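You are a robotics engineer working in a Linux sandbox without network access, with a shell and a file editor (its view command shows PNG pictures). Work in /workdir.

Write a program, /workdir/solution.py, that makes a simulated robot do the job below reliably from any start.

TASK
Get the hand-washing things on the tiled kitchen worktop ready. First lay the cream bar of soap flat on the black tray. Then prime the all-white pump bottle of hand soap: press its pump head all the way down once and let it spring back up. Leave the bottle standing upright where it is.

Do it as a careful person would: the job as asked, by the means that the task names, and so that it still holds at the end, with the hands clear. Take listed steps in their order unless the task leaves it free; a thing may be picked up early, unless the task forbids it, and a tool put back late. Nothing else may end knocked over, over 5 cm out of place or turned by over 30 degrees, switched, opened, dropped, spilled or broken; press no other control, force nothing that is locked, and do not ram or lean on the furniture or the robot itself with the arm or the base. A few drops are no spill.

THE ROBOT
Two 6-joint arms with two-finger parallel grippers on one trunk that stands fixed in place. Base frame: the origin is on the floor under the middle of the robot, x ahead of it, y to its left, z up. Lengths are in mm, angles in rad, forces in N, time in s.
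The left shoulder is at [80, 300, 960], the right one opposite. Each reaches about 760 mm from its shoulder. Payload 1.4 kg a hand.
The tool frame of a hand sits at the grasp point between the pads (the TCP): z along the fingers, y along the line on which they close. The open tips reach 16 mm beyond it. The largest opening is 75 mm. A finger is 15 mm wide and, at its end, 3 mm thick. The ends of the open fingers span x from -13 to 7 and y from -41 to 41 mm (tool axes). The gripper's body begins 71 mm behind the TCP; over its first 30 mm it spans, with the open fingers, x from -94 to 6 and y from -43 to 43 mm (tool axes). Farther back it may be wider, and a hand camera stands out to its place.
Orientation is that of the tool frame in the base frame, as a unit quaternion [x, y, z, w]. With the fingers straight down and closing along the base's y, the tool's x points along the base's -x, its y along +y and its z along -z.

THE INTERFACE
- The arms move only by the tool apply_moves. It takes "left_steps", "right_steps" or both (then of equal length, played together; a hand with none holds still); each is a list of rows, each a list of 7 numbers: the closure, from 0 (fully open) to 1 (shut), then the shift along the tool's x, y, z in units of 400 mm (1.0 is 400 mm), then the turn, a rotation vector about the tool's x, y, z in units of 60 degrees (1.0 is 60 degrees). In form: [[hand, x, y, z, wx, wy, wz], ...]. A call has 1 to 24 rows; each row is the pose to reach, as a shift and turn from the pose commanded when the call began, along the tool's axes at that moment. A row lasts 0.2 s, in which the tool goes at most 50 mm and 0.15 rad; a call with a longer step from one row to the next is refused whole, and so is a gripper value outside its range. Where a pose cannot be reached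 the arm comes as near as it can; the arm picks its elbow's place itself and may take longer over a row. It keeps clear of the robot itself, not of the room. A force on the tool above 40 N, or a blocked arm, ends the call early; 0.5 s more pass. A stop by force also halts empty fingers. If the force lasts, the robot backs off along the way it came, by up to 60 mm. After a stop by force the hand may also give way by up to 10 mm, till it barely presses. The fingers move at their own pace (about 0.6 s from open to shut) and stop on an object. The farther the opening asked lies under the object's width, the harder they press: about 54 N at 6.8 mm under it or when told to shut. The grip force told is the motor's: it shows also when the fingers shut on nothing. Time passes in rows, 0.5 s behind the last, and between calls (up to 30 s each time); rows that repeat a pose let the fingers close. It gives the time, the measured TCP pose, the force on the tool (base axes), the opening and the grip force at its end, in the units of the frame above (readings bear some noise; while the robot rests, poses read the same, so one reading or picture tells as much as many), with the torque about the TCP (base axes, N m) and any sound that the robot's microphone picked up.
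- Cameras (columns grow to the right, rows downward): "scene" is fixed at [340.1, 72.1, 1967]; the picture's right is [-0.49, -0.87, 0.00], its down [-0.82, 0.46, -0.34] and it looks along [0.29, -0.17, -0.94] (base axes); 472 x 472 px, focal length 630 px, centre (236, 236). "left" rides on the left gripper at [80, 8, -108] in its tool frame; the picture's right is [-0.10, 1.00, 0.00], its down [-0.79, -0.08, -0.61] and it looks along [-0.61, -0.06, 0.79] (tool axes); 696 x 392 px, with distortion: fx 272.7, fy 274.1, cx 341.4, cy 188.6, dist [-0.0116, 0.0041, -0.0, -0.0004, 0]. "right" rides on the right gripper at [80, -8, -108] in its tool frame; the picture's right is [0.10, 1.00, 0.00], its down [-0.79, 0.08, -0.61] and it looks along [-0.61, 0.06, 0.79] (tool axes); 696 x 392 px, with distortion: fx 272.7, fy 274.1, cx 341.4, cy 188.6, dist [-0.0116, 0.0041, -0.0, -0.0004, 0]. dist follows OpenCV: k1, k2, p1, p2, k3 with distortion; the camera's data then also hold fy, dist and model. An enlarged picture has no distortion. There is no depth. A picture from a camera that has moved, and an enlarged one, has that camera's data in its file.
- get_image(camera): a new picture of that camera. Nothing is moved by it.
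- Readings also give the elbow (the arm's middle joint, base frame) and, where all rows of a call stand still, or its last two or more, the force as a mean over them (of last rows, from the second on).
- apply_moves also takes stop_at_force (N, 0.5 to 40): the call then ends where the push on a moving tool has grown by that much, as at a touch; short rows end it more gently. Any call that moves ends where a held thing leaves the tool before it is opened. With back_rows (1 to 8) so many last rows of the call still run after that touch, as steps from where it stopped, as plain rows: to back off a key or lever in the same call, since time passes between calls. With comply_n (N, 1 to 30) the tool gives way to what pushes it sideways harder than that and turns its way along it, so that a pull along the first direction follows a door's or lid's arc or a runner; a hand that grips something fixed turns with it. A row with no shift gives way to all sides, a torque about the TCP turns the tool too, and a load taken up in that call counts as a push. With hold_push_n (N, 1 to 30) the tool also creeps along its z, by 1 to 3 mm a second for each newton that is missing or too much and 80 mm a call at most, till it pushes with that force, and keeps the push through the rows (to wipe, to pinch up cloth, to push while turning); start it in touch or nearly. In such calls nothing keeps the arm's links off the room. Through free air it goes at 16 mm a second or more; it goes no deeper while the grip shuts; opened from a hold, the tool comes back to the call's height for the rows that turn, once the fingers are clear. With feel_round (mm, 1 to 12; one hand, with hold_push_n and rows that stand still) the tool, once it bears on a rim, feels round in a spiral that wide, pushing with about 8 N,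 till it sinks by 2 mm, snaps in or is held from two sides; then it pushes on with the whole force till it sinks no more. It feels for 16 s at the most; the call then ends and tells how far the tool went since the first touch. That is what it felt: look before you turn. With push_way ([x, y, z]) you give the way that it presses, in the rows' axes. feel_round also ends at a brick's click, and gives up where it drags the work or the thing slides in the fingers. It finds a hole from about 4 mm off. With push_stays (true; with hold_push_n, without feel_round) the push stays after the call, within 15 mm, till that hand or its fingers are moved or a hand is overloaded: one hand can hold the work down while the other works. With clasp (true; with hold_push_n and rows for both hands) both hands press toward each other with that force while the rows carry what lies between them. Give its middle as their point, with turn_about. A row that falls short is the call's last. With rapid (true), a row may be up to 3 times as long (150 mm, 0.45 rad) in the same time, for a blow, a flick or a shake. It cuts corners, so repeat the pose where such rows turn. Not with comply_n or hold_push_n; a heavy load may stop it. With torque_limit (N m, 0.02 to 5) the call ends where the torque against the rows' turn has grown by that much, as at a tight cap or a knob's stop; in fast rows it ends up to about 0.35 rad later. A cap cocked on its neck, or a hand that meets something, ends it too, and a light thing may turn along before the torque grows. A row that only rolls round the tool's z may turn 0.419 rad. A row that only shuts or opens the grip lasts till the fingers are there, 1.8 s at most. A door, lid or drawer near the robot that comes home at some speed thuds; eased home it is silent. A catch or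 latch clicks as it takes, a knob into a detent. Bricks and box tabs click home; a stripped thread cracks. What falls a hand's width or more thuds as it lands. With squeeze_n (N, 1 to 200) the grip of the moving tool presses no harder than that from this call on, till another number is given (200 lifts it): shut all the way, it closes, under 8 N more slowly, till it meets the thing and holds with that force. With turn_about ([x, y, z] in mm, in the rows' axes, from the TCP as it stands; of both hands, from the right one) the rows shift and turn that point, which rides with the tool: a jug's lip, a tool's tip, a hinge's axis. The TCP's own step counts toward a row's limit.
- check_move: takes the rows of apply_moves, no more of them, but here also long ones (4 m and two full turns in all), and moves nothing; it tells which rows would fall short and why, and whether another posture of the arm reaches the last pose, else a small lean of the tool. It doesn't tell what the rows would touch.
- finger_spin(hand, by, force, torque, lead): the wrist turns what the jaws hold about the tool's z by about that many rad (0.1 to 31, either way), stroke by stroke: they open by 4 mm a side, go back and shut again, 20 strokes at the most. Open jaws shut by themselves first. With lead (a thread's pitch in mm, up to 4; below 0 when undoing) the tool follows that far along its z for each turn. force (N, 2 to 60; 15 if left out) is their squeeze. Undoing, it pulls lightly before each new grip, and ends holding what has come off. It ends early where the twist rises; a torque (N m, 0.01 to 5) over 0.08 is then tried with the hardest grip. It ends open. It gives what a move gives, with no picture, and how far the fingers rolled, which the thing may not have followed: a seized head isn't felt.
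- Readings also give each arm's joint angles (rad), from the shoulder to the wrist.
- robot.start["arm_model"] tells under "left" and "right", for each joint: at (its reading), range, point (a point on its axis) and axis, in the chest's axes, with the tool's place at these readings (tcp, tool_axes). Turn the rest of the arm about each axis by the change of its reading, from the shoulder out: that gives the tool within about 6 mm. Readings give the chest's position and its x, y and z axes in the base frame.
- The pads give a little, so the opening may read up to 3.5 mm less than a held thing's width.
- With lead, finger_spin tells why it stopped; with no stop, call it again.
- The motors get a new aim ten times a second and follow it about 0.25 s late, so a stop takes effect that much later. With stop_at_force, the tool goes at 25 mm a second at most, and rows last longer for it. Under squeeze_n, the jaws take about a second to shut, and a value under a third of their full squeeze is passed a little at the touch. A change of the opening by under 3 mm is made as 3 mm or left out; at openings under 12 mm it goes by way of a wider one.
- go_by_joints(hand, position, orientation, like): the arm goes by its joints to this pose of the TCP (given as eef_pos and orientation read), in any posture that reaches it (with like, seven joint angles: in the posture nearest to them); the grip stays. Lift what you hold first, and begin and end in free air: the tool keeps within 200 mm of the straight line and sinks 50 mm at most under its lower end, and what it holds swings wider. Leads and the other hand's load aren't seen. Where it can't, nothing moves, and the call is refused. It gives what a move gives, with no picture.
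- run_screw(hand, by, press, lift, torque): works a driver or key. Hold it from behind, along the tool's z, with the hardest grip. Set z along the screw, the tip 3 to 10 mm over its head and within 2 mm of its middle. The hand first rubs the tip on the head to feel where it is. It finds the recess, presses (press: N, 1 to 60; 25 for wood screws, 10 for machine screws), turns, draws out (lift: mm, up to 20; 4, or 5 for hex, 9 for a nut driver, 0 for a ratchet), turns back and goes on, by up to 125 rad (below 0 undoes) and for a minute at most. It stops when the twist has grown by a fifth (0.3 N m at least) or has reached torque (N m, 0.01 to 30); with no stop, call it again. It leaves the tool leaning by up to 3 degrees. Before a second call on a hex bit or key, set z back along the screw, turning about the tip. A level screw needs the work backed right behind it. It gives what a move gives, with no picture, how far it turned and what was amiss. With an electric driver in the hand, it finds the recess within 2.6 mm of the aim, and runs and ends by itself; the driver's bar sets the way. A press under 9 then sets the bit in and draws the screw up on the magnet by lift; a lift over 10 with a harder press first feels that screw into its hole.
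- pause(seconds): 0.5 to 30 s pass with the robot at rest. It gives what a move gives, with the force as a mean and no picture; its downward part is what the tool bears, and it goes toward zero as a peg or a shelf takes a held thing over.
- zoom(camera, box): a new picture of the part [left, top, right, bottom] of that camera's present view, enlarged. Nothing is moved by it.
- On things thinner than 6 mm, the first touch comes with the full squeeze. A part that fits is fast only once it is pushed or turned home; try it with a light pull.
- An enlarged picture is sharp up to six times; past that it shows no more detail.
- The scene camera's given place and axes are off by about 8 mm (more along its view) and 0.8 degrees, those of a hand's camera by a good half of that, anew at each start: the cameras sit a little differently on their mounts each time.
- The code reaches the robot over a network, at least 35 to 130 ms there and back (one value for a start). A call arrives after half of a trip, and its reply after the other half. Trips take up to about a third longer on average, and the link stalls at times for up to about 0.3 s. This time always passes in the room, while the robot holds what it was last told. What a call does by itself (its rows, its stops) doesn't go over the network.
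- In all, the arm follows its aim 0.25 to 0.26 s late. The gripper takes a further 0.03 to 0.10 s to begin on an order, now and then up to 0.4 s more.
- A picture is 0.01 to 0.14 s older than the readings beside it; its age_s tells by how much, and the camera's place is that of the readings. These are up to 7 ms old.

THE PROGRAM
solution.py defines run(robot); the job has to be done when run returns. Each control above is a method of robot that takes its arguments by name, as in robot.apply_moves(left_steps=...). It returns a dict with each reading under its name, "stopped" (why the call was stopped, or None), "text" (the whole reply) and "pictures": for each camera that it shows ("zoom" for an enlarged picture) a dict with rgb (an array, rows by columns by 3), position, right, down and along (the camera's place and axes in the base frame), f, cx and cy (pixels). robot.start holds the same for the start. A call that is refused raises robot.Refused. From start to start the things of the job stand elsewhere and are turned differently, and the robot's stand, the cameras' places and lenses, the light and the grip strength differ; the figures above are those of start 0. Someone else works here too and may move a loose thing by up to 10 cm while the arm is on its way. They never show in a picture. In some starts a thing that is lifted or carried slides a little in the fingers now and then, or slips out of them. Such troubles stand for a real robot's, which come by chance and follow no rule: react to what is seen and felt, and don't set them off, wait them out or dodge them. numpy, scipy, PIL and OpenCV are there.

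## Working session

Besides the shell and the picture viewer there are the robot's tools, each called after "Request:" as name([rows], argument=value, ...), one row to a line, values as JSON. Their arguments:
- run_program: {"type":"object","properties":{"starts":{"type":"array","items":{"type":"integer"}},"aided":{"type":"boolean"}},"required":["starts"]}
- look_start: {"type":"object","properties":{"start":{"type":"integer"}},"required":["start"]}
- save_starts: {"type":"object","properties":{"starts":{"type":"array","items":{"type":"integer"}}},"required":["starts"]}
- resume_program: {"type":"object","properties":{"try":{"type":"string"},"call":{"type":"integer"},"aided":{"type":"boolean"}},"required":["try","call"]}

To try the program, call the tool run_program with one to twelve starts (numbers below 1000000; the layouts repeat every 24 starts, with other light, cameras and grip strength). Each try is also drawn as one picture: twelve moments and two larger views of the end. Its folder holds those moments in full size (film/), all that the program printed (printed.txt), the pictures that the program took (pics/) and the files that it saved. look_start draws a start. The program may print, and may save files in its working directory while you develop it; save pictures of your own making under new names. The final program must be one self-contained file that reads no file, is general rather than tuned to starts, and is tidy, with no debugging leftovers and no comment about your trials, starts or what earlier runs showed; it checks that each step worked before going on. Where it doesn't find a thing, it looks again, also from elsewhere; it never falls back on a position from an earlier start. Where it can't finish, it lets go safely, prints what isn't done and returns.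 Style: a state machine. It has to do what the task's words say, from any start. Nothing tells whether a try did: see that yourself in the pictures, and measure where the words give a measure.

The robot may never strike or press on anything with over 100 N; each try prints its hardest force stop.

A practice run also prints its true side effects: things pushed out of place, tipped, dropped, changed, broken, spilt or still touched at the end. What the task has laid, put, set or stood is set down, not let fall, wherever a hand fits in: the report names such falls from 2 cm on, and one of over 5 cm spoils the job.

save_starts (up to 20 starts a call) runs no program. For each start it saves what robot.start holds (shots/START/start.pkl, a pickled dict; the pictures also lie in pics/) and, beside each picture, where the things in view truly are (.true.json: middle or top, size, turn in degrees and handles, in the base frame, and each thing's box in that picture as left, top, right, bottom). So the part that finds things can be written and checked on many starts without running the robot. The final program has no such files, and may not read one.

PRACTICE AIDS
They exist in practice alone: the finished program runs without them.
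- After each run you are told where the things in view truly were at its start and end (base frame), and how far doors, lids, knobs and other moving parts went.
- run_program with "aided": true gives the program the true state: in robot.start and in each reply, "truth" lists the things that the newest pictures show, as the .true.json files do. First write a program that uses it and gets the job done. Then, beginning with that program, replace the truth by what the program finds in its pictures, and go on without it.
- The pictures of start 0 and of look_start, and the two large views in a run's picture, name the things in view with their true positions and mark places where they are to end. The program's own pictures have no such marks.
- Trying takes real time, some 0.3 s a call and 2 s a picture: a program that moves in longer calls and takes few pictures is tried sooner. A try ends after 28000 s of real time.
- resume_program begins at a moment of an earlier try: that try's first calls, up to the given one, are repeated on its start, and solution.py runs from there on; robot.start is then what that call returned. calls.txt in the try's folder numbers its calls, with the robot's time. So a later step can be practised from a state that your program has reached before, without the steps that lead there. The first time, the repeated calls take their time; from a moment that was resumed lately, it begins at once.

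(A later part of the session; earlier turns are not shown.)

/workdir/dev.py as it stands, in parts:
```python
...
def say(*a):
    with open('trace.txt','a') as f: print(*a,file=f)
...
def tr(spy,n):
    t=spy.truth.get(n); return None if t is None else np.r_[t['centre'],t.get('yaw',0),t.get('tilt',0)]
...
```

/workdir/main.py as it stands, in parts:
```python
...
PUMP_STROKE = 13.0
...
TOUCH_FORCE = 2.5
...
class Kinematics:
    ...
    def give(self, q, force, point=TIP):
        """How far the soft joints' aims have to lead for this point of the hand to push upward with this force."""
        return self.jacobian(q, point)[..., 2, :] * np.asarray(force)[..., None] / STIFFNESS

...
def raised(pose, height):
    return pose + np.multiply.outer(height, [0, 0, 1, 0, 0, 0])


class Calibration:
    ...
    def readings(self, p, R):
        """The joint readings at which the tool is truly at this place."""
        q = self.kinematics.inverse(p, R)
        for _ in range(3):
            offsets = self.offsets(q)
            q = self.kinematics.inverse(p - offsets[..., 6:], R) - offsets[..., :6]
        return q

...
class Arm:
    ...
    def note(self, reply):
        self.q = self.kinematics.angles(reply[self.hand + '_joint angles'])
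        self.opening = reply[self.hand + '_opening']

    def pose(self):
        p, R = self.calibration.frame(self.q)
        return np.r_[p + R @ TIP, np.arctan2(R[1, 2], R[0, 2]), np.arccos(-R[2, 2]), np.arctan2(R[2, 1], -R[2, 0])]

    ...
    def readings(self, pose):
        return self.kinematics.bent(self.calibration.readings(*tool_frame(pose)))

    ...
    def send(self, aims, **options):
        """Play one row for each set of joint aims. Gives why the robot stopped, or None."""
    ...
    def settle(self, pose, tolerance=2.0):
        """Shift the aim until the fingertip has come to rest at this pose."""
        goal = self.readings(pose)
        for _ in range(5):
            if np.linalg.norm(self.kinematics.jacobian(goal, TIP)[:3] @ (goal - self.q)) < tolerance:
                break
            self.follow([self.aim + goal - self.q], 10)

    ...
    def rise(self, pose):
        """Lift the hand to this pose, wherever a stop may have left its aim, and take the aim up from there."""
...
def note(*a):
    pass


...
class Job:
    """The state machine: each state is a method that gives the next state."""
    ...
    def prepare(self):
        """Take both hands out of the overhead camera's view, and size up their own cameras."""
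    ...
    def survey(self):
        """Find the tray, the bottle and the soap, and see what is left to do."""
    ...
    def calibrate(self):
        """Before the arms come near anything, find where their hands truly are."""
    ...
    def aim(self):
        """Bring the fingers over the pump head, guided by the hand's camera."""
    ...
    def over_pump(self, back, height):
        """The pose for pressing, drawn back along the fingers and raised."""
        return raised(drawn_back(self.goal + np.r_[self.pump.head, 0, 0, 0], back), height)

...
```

```bash
cd /workdir && head -5 runs/061_start2/calls.txt; ls runs/005_*/ ; for d in runs/00* runs/010* runs/011* runs/012* runs/015* runs/016* runs/017*; do echo "$d: $(head -c 300 $d/printed.txt 2>/dev/null | tr '\n' '|' | cut -c1-200)"; done; grep -c "" xp.py; grep -n "push\|comply" xp.py drag.py exp_*.py | head
```

```text
1 1.4 s apply_moves
2 2.7 s go_by_joints
3 2.8 s get_image
4 4.2 s go_by_joints
5 4.4 s get_image
calls.txt
film
film.png
log.pkl
pics
printed.txt
solution.py
runs/003_start0: /workdir/runs/003_start0 ['.link', 'solution.py', 'printed.txt', 'pics']|clock: 1.4|left_eef_pos: [394.1, 299.1, 1010.5]|left_orientation: [0.006, 1.0, 0.005, 0.001]|left_force: [-4.5, 0.6, -4.4]|left
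runs/004_start0: move None 1.4 [396.9, 299.8, 988.4] tilt 0.6 F [3.2, 0.0, 0.0]  op 74.9 []|go None 2.8 [678.5, 102.2, 1128.7] tilt 90.6 F [-3.6, 0.8, 0.8]  op 74.9 []|go None 3.8 [678.3, 101.1, 1127.8] tilt 90.6 F [-
runs/005_start0: move None 1.4 [396.6, 299.8, 988.4] tilt 0.5 F [1.9, -0.1, -0.6]  op 0.0 []|go None 2.9 [602.7, 58.0, 1112.8] tilt 89.1 F [4.9, -3.5, -0.3]  op 0.0 []|go None 4.9 [602.5, 158.0, 1114.5] tilt 89.3 F [5
runs/006_start0: [{'name': 'bar of soap', 'centre': [654.0, 75.0, 892.0], 'size': [75.0, 48.0, 24.0], 'yaw': -56.0, 'tilt': 0, 'foot_top_z': [880.0, 904.0]}, {'name': 'tea tray', 'top': [729.0, -204.0, 885.0], 'size':
runs/007_start0: move None 1.6 [396.0, 299.7, 988.2] tilt 0.6 F [-2.1, 0.2, -2.9]  op 74.9 []|move None 2.9 [396.4, 299.7, 990.5] tilt 0.5 F [2.3, 0.5, 0.8] [-1.25, -0.48, -1.41] op 0.0 []|go None 4.0 [566.3, 266.1, 9
runs/007_start17: move None 1.8 [398.8, 299.3, 983.2] tilt 0.5 F [-6.8, 0.0, -4.9]  op 75.0 []|move None 3.1 [398.7, 299.4, 984.4] tilt 0.4 F [1.2, 0.4, 0.2] [-0.93, -0.5, -0.74] op 0.0 []|go None 4.3 [567.0, 265.7, 98
runs/007_start22: move None 1.6 [394.7, 301.6, 979.5] tilt 1.1 F [-3.1, 0.7, -3.5]  op 75.0 []|move None 2.9 [394.4, 301.6, 980.4] tilt 1.1 F [-0.8, -0.3, -2.0] [-0.14, 0.05, -1.65] op 0.0 []|go None 4.0 [566.5, 265.5,
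runs/008_start0: 
runs/009_start0: 
runs/010_start0: 
runs/011_start0: 
runs/012_start0: 
runs/015_start0: pick: the soap is out of reach|press: the right arm stopped in row 4 (right hand): the arm was blocked; the commanded pose is now the measured one|press: the right arm stopped in row 4 (right hand): t
runs/015_start2:             ~~~~~~~~~~^^^^^^^^^^^^^^^^^^^^^^^^^^^^^^^^^^^^^^^^^^^|  File "/workdir/main.py", line 929, in drawn_back|    back = -distance * tool_frame(poses)[1][..., 2]|                       ~~~~~~~~
runs/016_start0: 
runs/017_start0: 
runs/017_start3: 
60
```

```bash
cd /workdir && grep -ril "hold_push\|push_way\|push_stays\|holds the push\|creep" runs --include=*.txt --include=*.json --include=*.py | head; echo ---; grep -il "pump" runs/0[0-3]*/printed.txt | head -40 | tr '\n' ' '
```

```text
runs/026_start0/solution.py
runs/026_start0/trace.txt
runs/008_start0/solution.py
runs/011_start0/solution.py
---
runs/006_start0/printed.txt runs/015_start0/printed.txt runs/018_start0/printed.txt runs/018_start2/printed.txt runs/018_start3/printed.txt runs/035_start22/printed.txt runs/036_start2/printed.txt runs/037_start6/printed.txt runs/039_start14/printed.txt runs/039_start8/printed.txt 
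```

```bash
cd /workdir && cat runs/026_start0/solution.py | head -60; grep -i "hold_push\|push_way" -A2 runs/026_start0/trace.txt | cut -c1-420 | head -30; echo; grep -n "hold_push" -B6 -A6 runs/011_start0/solution.py | cut -c1-200 | head -50
```

```text
import sys
sys.path.insert(0,'/workdir')
import dev,pickle,main
from main import *
def exp(robot):
    J=Job(robot); J.prepare(); J.survey(); J.calibrate(); J.aim()
    arm,(pose,head)=J.arm,J.goal; K=arm.kinematics
    def show(tag):
        r=robot.last; dev.say(tag,r['stopped'],r['clock'],'pose',(arm.pose()-pose)*dev.P6,'F',r['right_force'],[l for l in r['text'].split('\n') if not l.startswith(('left_','right_','chest','clock','stops')) and 'allow a turn' not in l],{k:v for k,v in r.items() if 'mean' in k and 'left' not in k})
        arm.picture(); dev.say('     pump',robot.truth['hand soap pump'].get('now'),robot.truth['hand soap bottle'].get('tilt'))
    for F,opt in ((4.5,dict(push_stays=True)),(8,dict(push_stays=True)),(8,dict())):
        arm.move(raised(pose,15),stride=10); arm.go=None
        arm.move(raised(pose,6),stride=5)
        resting=arm.readings(pose); arm.follow([resting+K.give(resting,-2.0)],8); show('touch')
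        touch=arm.pose(); shares=np.r_[np.linspace(0,1,5)[1:],1,1,1]
        sunk=arm.readings(raised(touch,-max(F-3.2,0)*shares)); aims=sunk+K.give(sunk,-(2+(F-2)*shares))
        way=(K.forward(arm.aim)[1].T@[0,0,-1]).tolist()
        st=arm.send(aims,hold_push_n=F,push_way=way,**opt); show(f'hold {F} {opt}')
        arm.note(robot.pause(seconds=1)); show('pause')
        arm.follow([resting+K.give(resting,1.0)],20); show('released')
def run(robot):
    dev.run(robot,exp)

13-        x.move(h,pump-u*4+[0,0,25],R,step=10,hold=2)
14-        x.move(h,pump-u*4+[0,0,3],R,step=5,hold=2)
15-    def rep(r):
16-        say(extra(r)); x.img(h); say('   pump',truth(x.last,'hand soap pump')['now'],truth(x.last,'hand soap bottle')['tilt'])
17-    F=list(np.linspace(0,18,13)[1:])+[18]*6
18-    seat(); way=(x.pose(h)[1].T@[0,0,-1]).tolist()
19:    rep(x.up('T1',robot.apply_moves(right_steps=pressrows(x,h,F,drop=np.minimum(13,np.array(F))),hold_push_n=18,push_way=way,push_stays=True),h))
20-    rep(x.up('pause',robot.pause(seconds=1),h))
21-    seat()
22:    rep(x.up('T2',robot.apply_moves(right_steps=[[1,0,0,0,0,0,0]]*15,hold_push_n=18,push_way=way,push_stays=True),h))
23-    rep(x.up('pause',robot.pause(seconds=2),h))
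24-    F=list(np.linspace(0,30,19)[1:])
25-    seat(); rows=pressrows(x,h,F,drop=np.minimum(13,np.array(F)))
26-    back=[[1,*(np.array(rows[-1][1:4])-np.array(way)*k*10/400).tolist(),*rows[-1][4:]] for k in(1,2,3)]
27-    rep(x.up('T3',robot.apply_moves(right_steps=rows+back,stop_at_force=25,back_rows=3),h))
28-    seat(); x.shift(h,[0,0,50]); x.shift(h,-u*120); x.zoomat([729,-190,885],100)
```

```bash
cd /workdir && grep -n "^touch\|^hold\|^pause\|^released\|pump" runs/026_start0/trace.txt | cut -c1-520 | tail -26; echo; ls runs/011_start0 runs/008_start0; cat runs/011_start0/trace.txt 2>/dev/null | cut -c1-330 | tail -22
```

```text
22:    45 pump [33.5  6.8 -3.4] 0.64
24:    51 pump [ 3.7 -3.8 -3.3] 0.59
26:touch None 69.5 pose [-2.2  0.2 -0.6 -0.  -0.4  0.1] F [0.6, 0.2, 2.7] [] {}
27:     pump 0.4 0
28:hold 4.5 {'push_stays': True} None 71.7 pose [-2.2  0.3 -5.3 -0.   0.4  0. ] F [8.1, 1.2, 6.3] [] {'right_mean force': [0.16, -0.08, 4.95]}
29:     pump 2.8 0
30:pause None 73.3 pose [-2.   0.3 -6.3 -0.   0.6  0. ] F [2.8, 0.4, 7.1] [] {'right_mean force': [3.23, 0.58, 5.86]}
31:     pump 2.9 0
32:released None 75.1 pose [ 0.   1.2  0.2 -0.1  2.4 -0.1] F [4.4, -0.2, -0.1] [] {}
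33:     pump -0.0 0
34:touch None 81.1 pose [-0.3  1.5 -3.3  0.   1.8 -0. ] F [0.5, -0.1, 2.0] [] {}
35:     pump 1.4 0
37:hold 8 {'push_stays': True} stopped in row 7 (right hand): the arm was blocked (hand on something outside); the commanded pose is now the measured one 83.6 pose [ 3.1  1.7  0.5  0.   6.6 -0.2] F [2.3, 0.2, 1.8] ['stopped in row 7 (right hand): the arm was blocked (hand on something outside); the commanded pose is now the measured one'] {'right_mean force': [-1.45, -0.44, 9.51]}
38:     pump 0.5 0
39:pause None 85.2 pose [ 2.5  1.6 -2.2  0.   6.  -0.2] F [2.5, 0.0, -0.9] [] {'right_mean force': [2.1, 0.42, 0.27]}
40:     pump 0.2 0
41:released None 87.1 pose [-0.7  0.5 -0.6 -0.  -0.5  0.1] F [-9.6, -2.0, -2.7] [] {}
42:     pump -0.0 0
43:touch None 93.6 pose [-2.5  0.6 -2.5  0.2 -1.1 -0.1] F [-0.5, 0.4, 2.5] [] {}
44:     pump 1.1 0
46:hold 8 {} stopped in row 7 (right hand): the arm was blocked (hand on something outside); the commanded pose is now the measured one 96.2 pose [-1.6  0.9 -0.4  0.2  1.2 -0. ] F [3.3, 0.4, 1.0] ['stopped in row 7 (right hand): the arm was blocked (hand on something outside); the commanded pose is now the measured one'] {'right_mean force': [2.2, 0.35, 9.34]}
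47:     pump 0.3 0
48:pause None 97.8 pose [-1.8  0.9 -0.7  0.2  1.1 -0. ] F [2.1, 1.1, 0.4] [] {'right_mean force': [3.2, 0.71, 0.55]}
49:     pump 0.2 0
50:released None 99.2 pose [-2.5  0.7  2.   0.2 -0.6  0. ] F [-5.1, -1.3, -1.6] [] {}
51:     pump -0.0 0

runs/008_start0:
calls.txt
film
film.png
log.pkl
pics
printed.txt
solution.py
trace.txt

runs/011_start0:
calls.txt
film
film.png
log.pkl
pics
printed.txt
solution.py
trace.txt
[]
   pump 1.6 5
move None 16.2 [743.8, -152.8, 1044.9] tilt 75.6 F [-0.2, 0.0, -0.3] [-4.57, -0.94, -2.22] op 0.0 []
move None 17.5 [743.0, -153.0, 1044.1] tilt 80.1 F [0.3, 0.4, -2.6] [3.06, 0.82, -1.54] op 0.0 []
move None 18.9 [745.5, -151.8, 1050.0] tilt 83.6 F [5.3, 1.6, 1.5] [7.62, 1.75, 1.71] op 0.0 []
T2 stopped in row 15 (right hand): the arm was blocked (hand on something outside); the commanded pose is now the measured one 23.0 [752.4, -151.5, 1040.6] tilt 93.7 F [1.3, -0.3, -0.3] [0.78, 0.12, 4.39] op 0.0 []
['stopped in row 15 (right hand): the arm was blocked (hand on something outside); the commanded pose is now the measured one']
   pump -0.0 0
pause None 25.6 [752.3, -151.4, 1040.0] tilt 93.6 F [1.2, 0.3, -0.1] [0.8, 0.19, -0.3] op 0.0 []
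[]
   pump -0.0 0
move None 27.4 [748.2, -152.2, 1059.5] tilt 80.1 F [4.8, 0.8, -0.6] [0.31, 0.28, -1.48] op 0.0 []
move None 28.6 [742.6, -153.3, 1061.7] tilt 81.7 F [2.3, 0.7, 0.0] [6.23, 1.22, 0.3] op 0.0 []
move None 30.7 [741.6, -152.7, 1048.7] tilt 83.0 F [2.0, -0.1, 1.4] [0.31, -0.24, 1.4] op 0.0 []
T3 stopped in row 15 (right hand): the arm was blocked (hand on something outside); the commanded pose is now the measured one 44.8 [740.7, -149.5, 1033.0] tilt 85.2 F [-12.0, -3.4, 1.1]  op 0.0 []
['stopped in row 15 (right hand): the arm was blocked (hand on something outside); the commanded pose is now the measured one']
   pump 0.0 4
move None 46.8 [735.5, -153.8, 1024.2] tilt 71.0 F [-3.3, -1.1, -1.5] [-7.89, -1.72, -3.57] op 0.0 []
move None 48.5 [751.3, -150.9, 1076.0] tilt 85.5 F [6.8, 0.9, 0.8] [8.24, 2.0, 1.19] op 0.0 []
move None 51.3 [744.4, -153.7, 1042.9] tilt 83.0 F [4.0, 2.0, 1.1] [4.75, 1.61, 0.6] op 0.0 []
move None 52.3 [743.9, -153.0, 1077.9] tilt 81.6 F [7.6, 1.9, 0.2]  op 0.0 []
move None 53.8 [622.9, -179.2, 1081.3] tilt 81.8 F [2.2, 0.8, -0.6]  op 0.0 []
```

```bash
cd /workdir && ls runs/062_*; ls runs/062_start2422/film; tail -32 runs/062_start2422/calls.txt | tr '\n' ';'; grep "^M " runs/062_*/trace.txt | cut -c1-210
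```

```text
runs/062_start2:
calls.txt
film
film.png
log.pkl
pics
printed.txt
solution.py
trace.txt

runs/062_start2420:
calls.txt
film
film.png
log.pkl
pics
printed.txt
solution.py
trace.txt

runs/062_start2422:
calls.txt
film
film.png
log.pkl
pics
printed.txt
solution.py
trace.txt
00_0s.png
01_11s.png
02_28s.png
03_41s.png
04_54s.png
05_75s.png
06_87s.png
07_107s.png
08_121s.png
09_143s.png
10_160s.png
11_184s.png
85 120.6 s pause;86 123.6 s apply_moves;87 125.3 s pause;88 128.3 s apply_moves;89 131.2 s apply_moves;90 132.6 s apply_moves;91 134.1 s apply_moves;92 135.6 s apply_moves;93 136.9 s apply_moves;94 140.5 s apply_moves;95 143.2 s apply_moves;96 143.4 s get_image;97 146.4 s apply_moves;98 147.7 s apply_moves;99 148.9 s apply_moves;100 150.1 s apply_moves;101 151.4 s apply_moves;102 152.6 s apply_moves;103 155.4 s apply_moves;104 158.1 s apply_moves;105 158.2 s get_image;106 159.5 s pause;107 162.5 s apply_moves;108 164.2 s pause;109 167.4 s apply_moves;110 170.7 s apply_moves;111 172.2 s apply_moves;112 173.6 s apply_moves;113 175.0 s apply_moves;114 176.5 s apply_moves;115 180.5 s apply_moves;116 183.7 s apply_moves;runs/062_start2/trace.txt:M 0.6x1 F 37.5 t 2.90 20 row 12  mean None [-0.6 -1.1 -2.3 -0.   1.8  2.8] [ 648. -308.  957. -167.    0.] []
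runs/062_start2/trace.txt:M 0.6x2 F 38.2 t 2.70 21 row 11  mean None [ 1.2  0.4 -2.3  0.1  2.5  3.6] [ 649. -308.  958. -167.    1.] []
runs/062_start2/trace.txt:M 0.6x3 F 38.0 t 2.90 22 row 12  mean None [-3.8 -0.3 -3.7  0.1  2.   3.4] [ 652. -307.  958. -167.    2.] []
runs/062_start2/trace.txt:M 0.55 hold F 35.3 t 2.90 17 row 12  mean [4.27, 1.52, 34.41] [-1.6 -1.2  0.4  0.3  2.5  3.9] [ 649. -307.  957. -168.    0.] []
runs/062_start2/trace.txt:M 0.65 hold F 41.5 t 2.80 17 row 12  mean [0.33, -1.76, 38.92] [ 3.3 -0.5 -2.1 -0.3  2.6  4.5] [ 656. -306.  959. -168.    5.] []
runs/062_start2420/trace.txt:M 0.6x1 F 24.4 t 4.60 20  mean None [-1.5 -0.3 -0.5 -0.  -0.2  0.3] [757. -18. 957. -78.   1.] []
runs/062_start2420/trace.txt:M 0.6x2 F 24.0 t 2.90 21 row 13  mean None [-2.2  3.6  0.1  0.4  3.2 -0.1] [763. -17. 959. -78.   4.] []
runs/062_start2420/trace.txt:M 0.6x3 F 24.2 t 3.00 22 row 13  mean None [-11.6   0.3  -1.    0.3   2.1  -0. ] [753. -19. 958. -77.   3.] []
runs/062_start2420/trace.txt:M 0.55 hold F 22.1 t 2.90 17 row 12  mean [-4.53, -1.45, 21.11] [1.9 3.5 3.8 0.2 4.2 0.7] [763. -16. 958. -78.   2.] []
runs/062_start2420/trace.txt:M 0.65 hold F 25.9 t 3.00 17 row 12  mean [-5.6, -1.55, 20.91] [-1.3  2.2  7.1  0.4  3.5  0. ] [770. -15. 958. -78.   3.] []
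runs/062_start2422/trace.txt:M 0.6x1 F 24.6 t 4.60 20  mean None [ 0.9  0.2 -1.8 -0.   0.2  0. ] [ 805. -185.  957. -166.    0.] []
runs/062_start2422/trace.txt:M 0.6x2 F 24.2 t 3.00 21 row 13  mean None [ 1.1  0.2  2.5 -0.   4.   0. ] [ 812. -183.  959. -167.    5.] []
runs/062_start2422/trace.txt:M 0.6x3 F 24.5 t 3.00 22 row 12  mean None [-7.6 -0.3 -2.8  0.1  1.4  0.1] [ 803. -185.  957. -167.    1.] []
runs/062_start2422/trace.txt:M 0.55 hold F 22.5 t 3.00 17 row 12  mean [6.53, 1.46, 22.76] [-9.4 -3.1  3.8 -0.1  3.9 -0.1] [ 806. -185.  958. -167.    1.] []
runs/062_start2422/trace.txt:M 0.65 hold F 26.5 t 3.00 17 row 12  mean [7.19, 0.99, 28.25] [-23.2  -5.1   3.1  -0.1   4.2   0.1] [ 795. -188.  959. -166.    6.] []
```

View /workdir/runs/062_start2422/film.png

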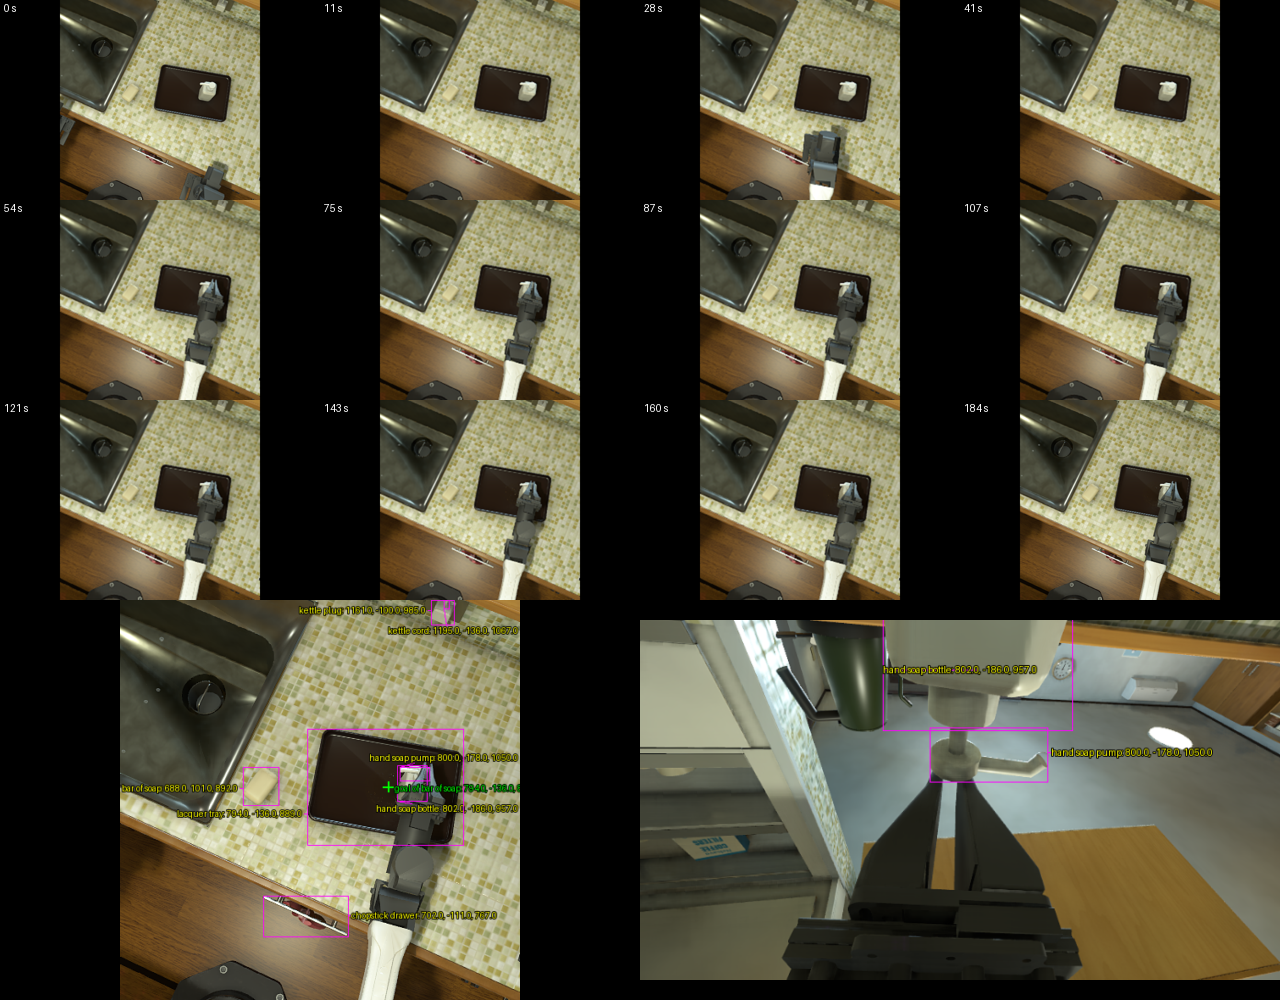

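```bash
cd /workdir && cat tools/ed.py && cat > exp_peak2.py <<'EOF'
import sys
sys.path.insert(0,'/workdir')
import dev,main
from main import *
def exp(robot):
    J=Job(robot); J.prepare(); J.survey(); J.calibrate(); J.survey(); J.aim(); J.touch()
    arm=J.arm; k=arm.kinematics; h=arm.hand
    def stroke(base,top,cap,**o):
        touch,contact=arm.pose(),J.pump.contact; g=abs(k.give(arm.q,1.0,contact)[3])
        steady,peak=min(25,base/g),min(cap,top/g)
        F=np.interp(range(1,25),[0,9,11,12,13,24],[TOUCH_FORCE,steady,steady,peak,steady,TOUCH_FORCE])
        sunk=arm.readings(raised(touch,-np.minimum(F-TOUCH_FORCE,PUMP_STROKE-1)))
        t0=robot.last['clock']
        st=arm.send(sunk+k.give(sunk,-F,contact),**o); r=robot.last
        dev.say('M',base,top,'g %.4f'%g,'swing %.0f'%np.degrees(arm.q[4]),'F %.1f %.1f'%(steady,peak),'rad %.2f'%(peak*g),'t %.2f'%(r['clock']-t0),(st or 'ok')[11:18],(arm.pose()-touch)*dev.P6,dev.tr(robot,'hand soap bottle'))
        if st: arm.note(robot.pause(seconds=1))
        arm.rise(raised(touch,20)); arm.settle(J.over_pump(0,18),3); J.touch()
    stroke(0.40,0.60,28,rapid=True)
    stroke(0.42,0.64,30,rapid=True)
    stroke(0.44,0.68,32,rapid=True)
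    arm.rise(raised(arm.pose(),25))
def run(robot):
    dev.run(robot,exp)
EOF
cp exp_peak2.py solution.py
```

```text
def sub(path, old, new):
    path='/workdir/parts/'+{1:'p1_base',2:'p2_vision',3:'p3_tiles',4:'p4_arm',5:'p5_plan',6:'p6_job'}[path]+'.py' if isinstance(path,int) else path
    s=open(path).read()
    assert s.count(old)==1, (path, s.count(old), old)
    open(path,'w').write(s.replace(old,new))
def cut(path, first, nxt, new):
    """replace from the text `first` up to (not including) `nxt`"""
    path='/workdir/parts/'+{1:'p1_base',2:'p2_vision',3:'p3_tiles',4:'p4_arm',5:'p5_plan',6:'p6_job'}[path]+'.py' if isinstance(path,int) else path
    s=open(path).read()
    assert s.count(first)==1, (path, s.count(first), first)
    a=s.index(first); b=len(s) if nxt is None else s.index(nxt,a+1)
    open(path,'w').write(s[:a]+new+s[b:])
```

Request:
run_program(starts=[2,14,15,17,20,22,23], aided=true)

```text
start 2: the program ran to its end; ended at 74 s after 67 calls; force stops 0; side effects: hand soap pump is still touched; picture: runs/063_start2/film.png
truly, at the start (base frame, mm): bar of soap middle [627.0, 86.0, 892.0], turned -134.0 degrees; tea tray top [636.0, -260.0, 886.0], turned -77.0 degrees; hand soap pump middle [646.0, -301.0, 1051.0], slid to -0.0 (shut 0.0, open 13.0); left burner knob middle [507.0, -430.0, 780.0], turned to -0.0 degrees (shut 0.0, open 150.0); lacquer tray middle [636.0, -260.0, 890.0], turned -77.0 degrees; rear burner knob middle [507.0, -430.0, 700.0], turned to 0.0 degrees (shut 0.0, open 150.0); hand soap bottle middle [647.0, -309.0, 957.0], turned -167.0 degrees; chopstick drawer middle [702.0, -61.0, 767.0], slid to 0.0 (shut 0.0, open 400.0); right sink cupboard door middle [523.0, 448.0, 505.0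], turned to 0.0 degrees (shut 0.0, open 100.0); fish grill drawer middle [602.0, -655.0, 704.0], slid to 0.0 (shut 0.0, open 320.0)
truly, at the end (base frame, mm): bar of soap middle [627.0, 86.0, 892.0], turned -134.0 degrees; tea tray top [636.0, -260.0, 886.0], turned -77.0 degrees; hand soap pump middle [646.0, -301.0, 1050.0], slid to 0.7 (shut 0.0, open 13.0); hand soap bottle middle [647.0, -309.0, 957.0], turned -167.0 degrees; lacquer tray middle [636.0, -260.0, 890.0], turned -77.0 degrees; chopstick drawer middle [702.0, -61.0, 767.0], slid to 0.0 (shut 0.0, open 400.0)
truly, parts that move: hand soap pump slides from 0 (shut) to 13 (open) mm: -0 at the start, -0 to 0.7 on the way, 0.7 at the end; left burner knob turns from 0 (shut) to 150 (open) degrees: -0 at the start, -0 to -0 on the way, -0 at the end; rear burner knob turns from 0 (shut) to 150 (open) degrees: 0 at the start, 0 to 0 on the way, 0 at the end; chopstick drawer slides from 0 (shut) to 400 (open) mm: 0 at the start, 0 to 0 on the way, 0 at the end; right sink cupboard door turns from 0 (shut) to 100 (open) degrees: 0 at the start, 0 to 0 on the way, 0 at the end; fish grill drawer slides from 0 (shut) to 320 (open) mm: 0 at the start, 0 to 0 on the way, 0 at the end
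Traceback (most recent call last):
  File "/workdir/dev.py", line 69, in run
    try: (fn or main.run)(spy)
         ~~~~~~~~~~~~~~~~^^^^^
  File "solution.py", line 18, in exp
    stroke(0.40,0.60,28,rapid=True)
    ~~~~~~^^^^^^^^^^^^^^^^^^^^^^^^^
  File "solution.py", line 13, in stroke
    t0=robot.last['clock']
       ~~~~~~~~~~^^^^^^^^^
KeyError: 'clock'

start 14: the program ran to its end; ended at 59 s after 57 calls; force stops 0; side effects: hand soap pump is still touched; picture: runs/063_start14/film.png
truly, at the start (base frame, mm): bar of soap middle [765.0, 109.0, 892.0], turned -111.0 degrees; tea tray top [699.0, -100.0, 885.0], turned -10.0 degrees; hand soap pump middle [740.0, -107.0, 1050.0], slid to -0.0 (shut 0.0, open 13.0); left burner knob middle [507.0, -430.0, 780.0], turned to 0.0 degrees (shut 0.0, open 150.0); rear burner knob middle [507.0, -430.0, 700.0], turned to -0.0 degrees (shut 0.0, open 150.0); lacquer tray middle [699.0, -100.0, 889.0], turned -10.0 degrees; chopstick drawer middle [702.0, -61.0, 767.0], slid to 0.0 (shut 0.0, open 400.0); hand soap bottle middle [748.0, -108.0, 957.0], turned -100.0 degrees; right sink cupboard door middle [523.0, 448.0, 505.0], turned to 0.0 degrees (shut 0.0, open 100.0); fish grill drawer middle [602.0, -655.0, 704.0], slid to 0.0 (shut 0.0, open 320.0)
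truly, at the end (base frame, mm): bar of soap middle [765.0, 109.0, 892.0], turned -111.0 degrees; tea tray top [699.0, -100.0, 885.0], turned -10.0 degrees; hand soap pump middle [740.0, -107.0, 1048.0], slid to 2.0 (shut 0.0, open 13.0); hand soap bottle middle [748.0, -108.0, 957.0], turned -100.0 degrees; lacquer tray middle [699.0, -100.0, 889.0], turned -10.0 degrees; chopstick drawer middle [702.0, -61.0, 767.0], slid to 0.0 (shut 0.0, open 400.0); kettle plug middle [1161.0, -50.0, 985.0], turned -90.0 degrees; kettle cord middle [1195.0, -86.0, 1067.0]
truly, parts that move: hand soap pump slides from 0 (shut) to 13 (open) mm: -0 at the start, -0 to 2.1 on the way, 2 at the end; left burner knob turns from 0 (shut) to 150 (open) degrees: 0 at the start, 0 to 0 on the way, 0 at the end; rear burner knob turns from 0 (shut) to 150 (open) degrees: -0 at the start, -0 to -0 on the way, -0 at the end; chopstick drawer slides from 0 (shut) to 400 (open) mm: 0 at the start, 0 to 0 on the way, 0 at the end; right sink cupboard door turns from 0 (shut) to 100 (open) degrees: 0 at the start, 0 to 0 on the way, 0 at the end; fish grill drawer slides from 0 (shut) to 320 (open) mm: 0 at the start, 0 to 0 on the way, 0 at the end
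Traceback (most recent call last):
  File "/workdir/dev.py", line 69, in run
    try: (fn or main.run)(spy)
         ~~~~~~~~~~~~~~~~^^^^^
  File "solution.py", line 18, in exp
    stroke(0.40,0.60,28,rapid=True)
    ~~~~~~^^^^^^^^^^^^^^^^^^^^^^^^^
  File "solution.py", line 13, in stroke
    t0=robot.last['clock']
       ~~~~~~~~~~^^^^^^^^^
KeyError: 'clock'

start 15: the program ran to its end; ended at 59 s after 60 calls; force stops 0; side effects: hand soap pump is still touched; picture: runs/063_start15/film.png
truly, at the start (base frame, mm): bar of soap middle [587.0, 75.0, 892.0], turned 114.0 degrees; tea tray top [742.0, -166.0, 885.0], turned 110.0 degrees; hand soap pump middle [728.0, -127.0, 1050.0], slid to -0.0 (shut 0.0, open 13.0); left burner knob middle [507.0, -480.0, 780.0], turned to 0.0 degrees (shut 0.0, open 150.0); rear burner knob middle [507.0, -480.0, 700.0], turned to 0.0 degrees (shut 0.0, open 150.0); lacquer tray middle [742.0, -166.0, 889.0], turned 110.0 degrees; chopstick drawer middle [702.0, -111.0, 767.0], slid to 0.0 (shut 0.0, open 400.0); hand soap bottle middle [725.0, -119.0, 957.0], turned 20.0 degrees; right sink cupboard door middle [523.0, 398.0, 505.0], turned to 0.0 degrees (shut 0.0, open 100.0)
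truly, at the end (base frame, mm): bar of soap middle [587.0, 75.0, 892.0], turned 114.0 degrees; tea tray top [742.0, -166.0, 885.0], turned 110.0 degrees; hand soap pump middle [728.0, -127.0, 1049.0], slid to 1.2 (shut 0.0, open 13.0); hand soap bottle middle [725.0, -119.0, 957.0], turned 20.0 degrees; lacquer tray middle [742.0, -166.0, 889.0], turned 110.0 degrees; chopstick drawer middle [702.0, -111.0, 767.0], slid to 0.0 (shut 0.0, open 400.0)
truly, parts that move: hand soap pump slides from 0 (shut) to 13 (open) mm: -0 at the start, -0 to 1.2 on the way, 1.2 at the end; left burner knob turns from 0 (shut) to 150 (open) degrees: 0 at the start, 0 to 0 on the way, 0 at the end; rear burner knob turns from 0 (shut) to 150 (open) degrees: 0 at the start, 0 to 0 on the way, 0 at the end; chopstick drawer slides from 0 (shut) to 400 (open) mm: 0 at the start, 0 to 0 on the way, 0 at the end; right sink cupboard door turns from 0 (shut) to 100 (open) degrees: 0 at the start, 0 to 0 on the way, 0 at the end
Traceback (most recent call last):
  File "/workdir/dev.py", line 69, in run
    try: (fn or main.run)(spy)
         ~~~~~~~~~~~~~~~~^^^^^
  File "solution.py", line 18, in exp
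    stroke(0.40,0.60,28,rapid=True)
    ~~~~~~^^^^^^^^^^^^^^^^^^^^^^^^^
  File "solution.py", line 13, in stroke
    t0=robot.last['clock']
       ~~~~~~~~~~^^^^^^^^^
KeyError: 'clock'

start 17: the program ran to its end; ended at 56 s after 53 calls; force stops 0; side effects: hand soap pump is still touched; picture: runs/063_start17/film.png
truly, at the start (base frame, mm): bar of soap middle [576.0, 88.0, 892.0], turned 91.0 degrees; tea tray top [783.0, -122.0, 885.0], turned -117.0 degrees; hand soap pump middle [764.0, -159.0, 1050.0], slid to -0.0 (shut 0.0, open 13.0); left burner knob middle [507.0, -480.0, 780.0], turned to -0.0 degrees (shut 0.0, open 150.0); rear burner knob middle [507.0, -480.0, 700.0], turned to -0.0 degrees (shut 0.0, open 150.0); chopstick drawer middle [702.0, -111.0, 767.0], slid to 0.0 (shut 0.0, open 400.0); hand soap bottle middle [760.0, -166.0, 957.0], turned 153.0 degrees; right sink cupboard door middle [523.0, 398.0, 505.0], turned to 0.0 degrees (shut 0.0, open 100.0); lacquer tray middle [783.0, -122.0, 889.0], turned -117.0 degrees
truly, at the end (base frame, mm): bar of soap middle [576.0, 88.0, 892.0], turned 91.0 degrees; tea tray top [783.0, -122.0, 885.0], turned -117.0 degrees; hand soap pump middle [764.0, -159.0, 1049.0], slid to 0.9 (shut 0.0, open 13.0); hand soap bottle middle [760.0, -166.0, 957.0], turned 153.0 degrees; lacquer tray middle [783.0, -122.0, 889.0], turned -117.0 degrees; chopstick drawer middle [702.0, -111.0, 767.0], slid to 0.0 (shut 0.0, open 400.0); kettle plug middle [1161.0, -100.0, 985.0], turned -90.0 degrees; kettle cord middle [1195.0, -136.0, 1067.0]
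truly, parts that move: hand soap pump slides from 0 (shut) to 13 (open) mm: -0 at the start, -0 to 0.9 on the way, 0.9 at the end; left burner knob turns from 0 (shut) to 150 (open) degrees: -0 at the start, -0 to -0 on the way, -0 at the end; rear burner knob turns from 0 (shut) to 150 (open) degrees: -0 at the start, -0 to -0 on the way, -0 at the end; chopstick drawer slides from 0 (shut) to 400 (open) mm: 0 at the start, 0 to 0 on the way, 0 at the end; right sink cupboard door turns from 0 (shut) to 100 (open) degrees: 0 at the start, 0 to 0 on the way, 0 at the end
Traceback (most recent call last):
  File "/workdir/dev.py", line 69, in run
    try: (fn or main.run)(spy)
         ~~~~~~~~~~~~~~~~^^^^^
  File "solution.py", line 18, in exp
    stroke(0.40,0.60,28,rapid=True)
    ~~~~~~^^^^^^^^^^^^^^^^^^^^^^^^^
  File "solution.py", line 13, in stroke
    t0=robot.last['clock']
       ~~~~~~~~~~^^^^^^^^^
KeyError: 'clock'

start 20: the program ran to its end; ended at 59 s after 54 calls; force stops 0; side effects: hand soap pump is still touched; picture: runs/063_start20/film.png
truly, at the start (base frame, mm): bar of soap middle [691.0, 161.0, 892.0], turned 72.0 degrees; tea tray top [709.0, -28.0, 885.0], turned 12.0 degrees; hand soap pump middle [750.0, -19.0, 1050.0], slid to -0.0 (shut 0.0, open 13.0); left burner knob middle [507.0, -430.0, 780.0], turned to 0.0 degrees (shut 0.0, open 150.0); rear burner knob middle [507.0, -430.0, 700.0], turned to 0.0 degrees (shut 0.0, open 150.0); chopstick drawer middle [702.0, -61.0, 767.0], slid to 0.0 (shut 0.0, open 400.0); lacquer tray middle [709.0, -28.0, 889.0], turned 12.0 degrees; right sink cupboard door middle [523.0, 448.0, 505.0], turned to 0.0 degrees (shut 0.0, open 100.0)
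truly, at the end (base frame, mm): bar of soap middle [691.0, 161.0, 892.0], turned 72.0 degrees; tea tray top [709.0, -28.0, 885.0], turned 12.0 degrees; hand soap pump middle [750.0, -19.0, 1048.0], slid to 2.2 (shut 0.0, open 13.0); hand soap bottle middle [758.0, -18.0, 957.0], turned -78.0 degrees; lacquer tray middle [709.0, -28.0, 889.0], turned 12.0 degrees; chopstick drawer middle [702.0, -61.0, 767.0], slid to 0.0 (shut 0.0, open 400.0); kettle plug middle [1161.0, -50.0, 985.0], turned -90.0 degrees; kettle cord middle [1195.0, -86.0, 1067.0]
truly, parts that move: hand soap pump slides from 0 (shut) to 13 (open) mm: -0 at the start, -0 to 2.2 on the way, 2.2 at the end; left burner knob turns from 0 (shut) to 150 (open) degrees: 0 at the start, 0 to 0 on the way, 0 at the end; rear burner knob turns from 0 (shut) to 150 (open) degrees: 0 at the start, 0 to 0 on the way, 0 at the end; chopstick drawer slides from 0 (shut) to 400 (open) mm: 0 at the start, 0 to 0 on the way, 0 at the end; right sink cupboard door turns from 0 (shut) to 100 (open) degrees: 0 at the start, 0 to 0 on the way, 0 at the end; fish grill drawer slides from 0 (shut) to 320 (open) mm: 0 at the start, 0 to 0 on the way, 0 at the end
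Traceback (most recent call last):
  File "/workdir/dev.py", line 69, in run
    try: (fn or main.run)(spy)
         ~~~~~~~~~~~~~~~~^^^^^
  File "solution.py", line 18, in exp
    stroke(0.40,0.60,28,rapid=True)
    ~~~~~~^^^^^^^^^^^^^^^^^^^^^^^^^
  File "solution.py", line 13, in stroke
    t0=robot.last['clock']
       ~~~~~~~~~~^^^^^^^^^
KeyError: 'clock'

start 22: the program ran to its end; ended at 57 s after 53 calls; force stops 0; side effects: hand soap pump is still touched; picture: runs/063_start22/film.png
truly, at the start (base frame, mm): bar of soap middle [688.0, 101.0, 892.0], turned -12.0 degrees; tea tray top [794.0, -136.0, 885.0], turned -77.0 degrees; hand soap pump middle [804.0, -177.0, 1050.0], slid to -0.0 (shut 0.0, open 13.0); left burner knob middle [507.0, -480.0, 780.0], turned to 0.0 degrees (shut 0.0, open 150.0); rear burner knob middle [507.0, -480.0, 700.0], turned to 0.0 degrees (shut 0.0, open 150.0); chopstick drawer middle [702.0, -111.0, 767.0], slid to 0.0 (shut 0.0, open 400.0); right sink cupboard door middle [523.0, 398.0, 505.0], turned to 0.0 degrees (shut 0.0, open 100.0); lacquer tray middle [794.0, -136.0, 889.0], turned -77.0 degrees; hand soap bottle middle [806.0, -185.0, 957.0], turned -166.0 degrees
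truly, at the end (base frame, mm): bar of soap middle [688.0, 101.0, 892.0], turned -12.0 degrees; tea tray top [794.0, -136.0, 885.0], turned -77.0 degrees; hand soap pump middle [803.0, -177.0, 1048.0], slid to 1.9 (shut 0.0, open 13.0); hand soap bottle middle [805.0, -185.0, 957.0], turned -166.0 degrees; lacquer tray middle [794.0, -136.0, 889.0], turned -77.0 degrees; chopstick drawer middle [702.0, -111.0, 767.0], slid to 0.0 (shut 0.0, open 400.0); kettle plug middle [1161.0, -100.0, 985.0], turned -90.0 degrees
truly, parts that move: hand soap pump slides from 0 (shut) to 13 (open) mm: -0 at the start, -0 to 1.9 on the way, 1.9 at the end; left burner knob turns from 0 (shut) to 150 (open) degrees: 0 at the start, 0 to 0 on the way, 0 at the end; rear burner knob turns from 0 (shut) to 150 (open) degrees: 0 at the start, 0 to 0 on the way, 0 at the end; chopstick drawer slides from 0 (shut) to 400 (open) mm: 0 at the start, 0 to 0 on the way, 0 at the end; right sink cupboard door turns from 0 (shut) to 100 (open) degrees: 0 at the start, 0 to 0 on the way, 0 at the end
Traceback (most recent call last):
  File "/workdir/dev.py", line 69, in run
    try: (fn or main.run)(spy)
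         ~~~~~~~~~~~~~~~~^^^^^
  File "solution.py", line 18, in exp
    stroke(0.40,0.60,28,rapid=True)
    ~~~~~~^^^^^^^^^^^^^^^^^^^^^^^^^
  File "solution.py", line 13, in stroke
    t0=robot.last['clock']
       ~~~~~~~~~~^^^^^^^^^
KeyError: 'clock'

start 23: the program ran to its end; ended at 64 s after 64 calls; force stops 0; side effects: hand soap pump is still touched; picture: runs/063_start23/film.png
truly, at the start (base frame, mm): bar of soap middle [635.0, 108.0, 892.0], turned -119.0 degrees; tea tray top [670.0, -145.0, 886.0], turned 8.0 degrees; hand soap pump middle [712.0, -139.0, 1051.0], slid to -0.0 (shut 0.0, open 13.0); left burner knob middle [507.0, -430.0, 780.0], turned to 0.0 degrees (shut 0.0, open 150.0); rear burner knob middle [507.0, -430.0, 700.0], turned to -0.0 degrees (shut 0.0, open 150.0); lacquer tray middle [670.0, -145.0, 890.0], turned 8.0 degrees; hand soap bottle middle [720.0, -138.0, 957.0], turned -82.0 degrees; chopstick drawer middle [702.0, -61.0, 767.0], slid to 0.0 (shut 0.0, open 400.0); right sink cupboard door middle [523.0, 448.0, 505.0], turned to 0.0 degrees (shut 0.0, open 100.0); fish grill drawer middle [602.0, -655.0, 704.0], slid to 0.0 (shut 0.0, open 320.0)
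truly, at the end (base frame, mm): bar of soap middle [635.0, 108.0, 892.0], turned -119.0 degrees; tea tray top [670.0, -145.0, 886.0], turned 8.0 degrees; hand soap pump middle [712.0, -139.0, 1049.0], slid to 1.6 (shut 0.0, open 13.0); hand soap bottle middle [720.0, -138.0, 957.0], turned -82.0 degrees; lacquer tray middle [670.0, -145.0, 890.0], turned 8.0 degrees; chopstick drawer middle [702.0, -61.0, 767.0], slid to 0.0 (shut 0.0, open 400.0); kettle plug middle [1161.0, -50.0, 985.0], turned -90.0 degrees
truly, parts that move: hand soap pump slides from 0 (shut) to 13 (open) mm: -0 at the start, -0 to 1.6 on the way, 1.6 at the end; left burner knob turns from 0 (shut) to 150 (open) degrees: 0 at the start, 0 to 0 on the way, 0 at the end; rear burner knob turns from 0 (shut) to 150 (open) degrees: -0 at the start, -0 to -0 on the way, -0 at the end; chopstick drawer slides from 0 (shut) to 400 (open) mm: 0 at the start, 0 to 0 on the way, 0 at the end; right sink cupboard door turns from 0 (shut) to 100 (open) degrees: 0 at the start, 0 to 0 on the way, 0 at the end; fish grill drawer slides from 0 (shut) to 320 (open) mm: 0 at the start, 0 to 0 on the way, 0 at the end
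Traceback (most recent call last):
  File "/workdir/dev.py", line 69, in run
    try: (fn or main.run)(spy)
         ~~~~~~~~~~~~~~~~^^^^^
  File "solution.py", line 18, in exp
    stroke(0.40,0.60,28,rapid=True)
    ~~~~~~^^^^^^^^^^^^^^^^^^^^^^^^^
  File "solution.py", line 13, in stroke
    t0=robot.last['clock']
       ~~~~~~~~~~^^^^^^^^^
KeyError: 'clock'
```

```bash
cd /workdir && sed -i "s/t0=robot.last\['clock'\]/t0=robot.pause(seconds=0.5)['clock']/" exp_peak2.py && cp exp_peak2.py solution.py
```

```text
(no output)
```

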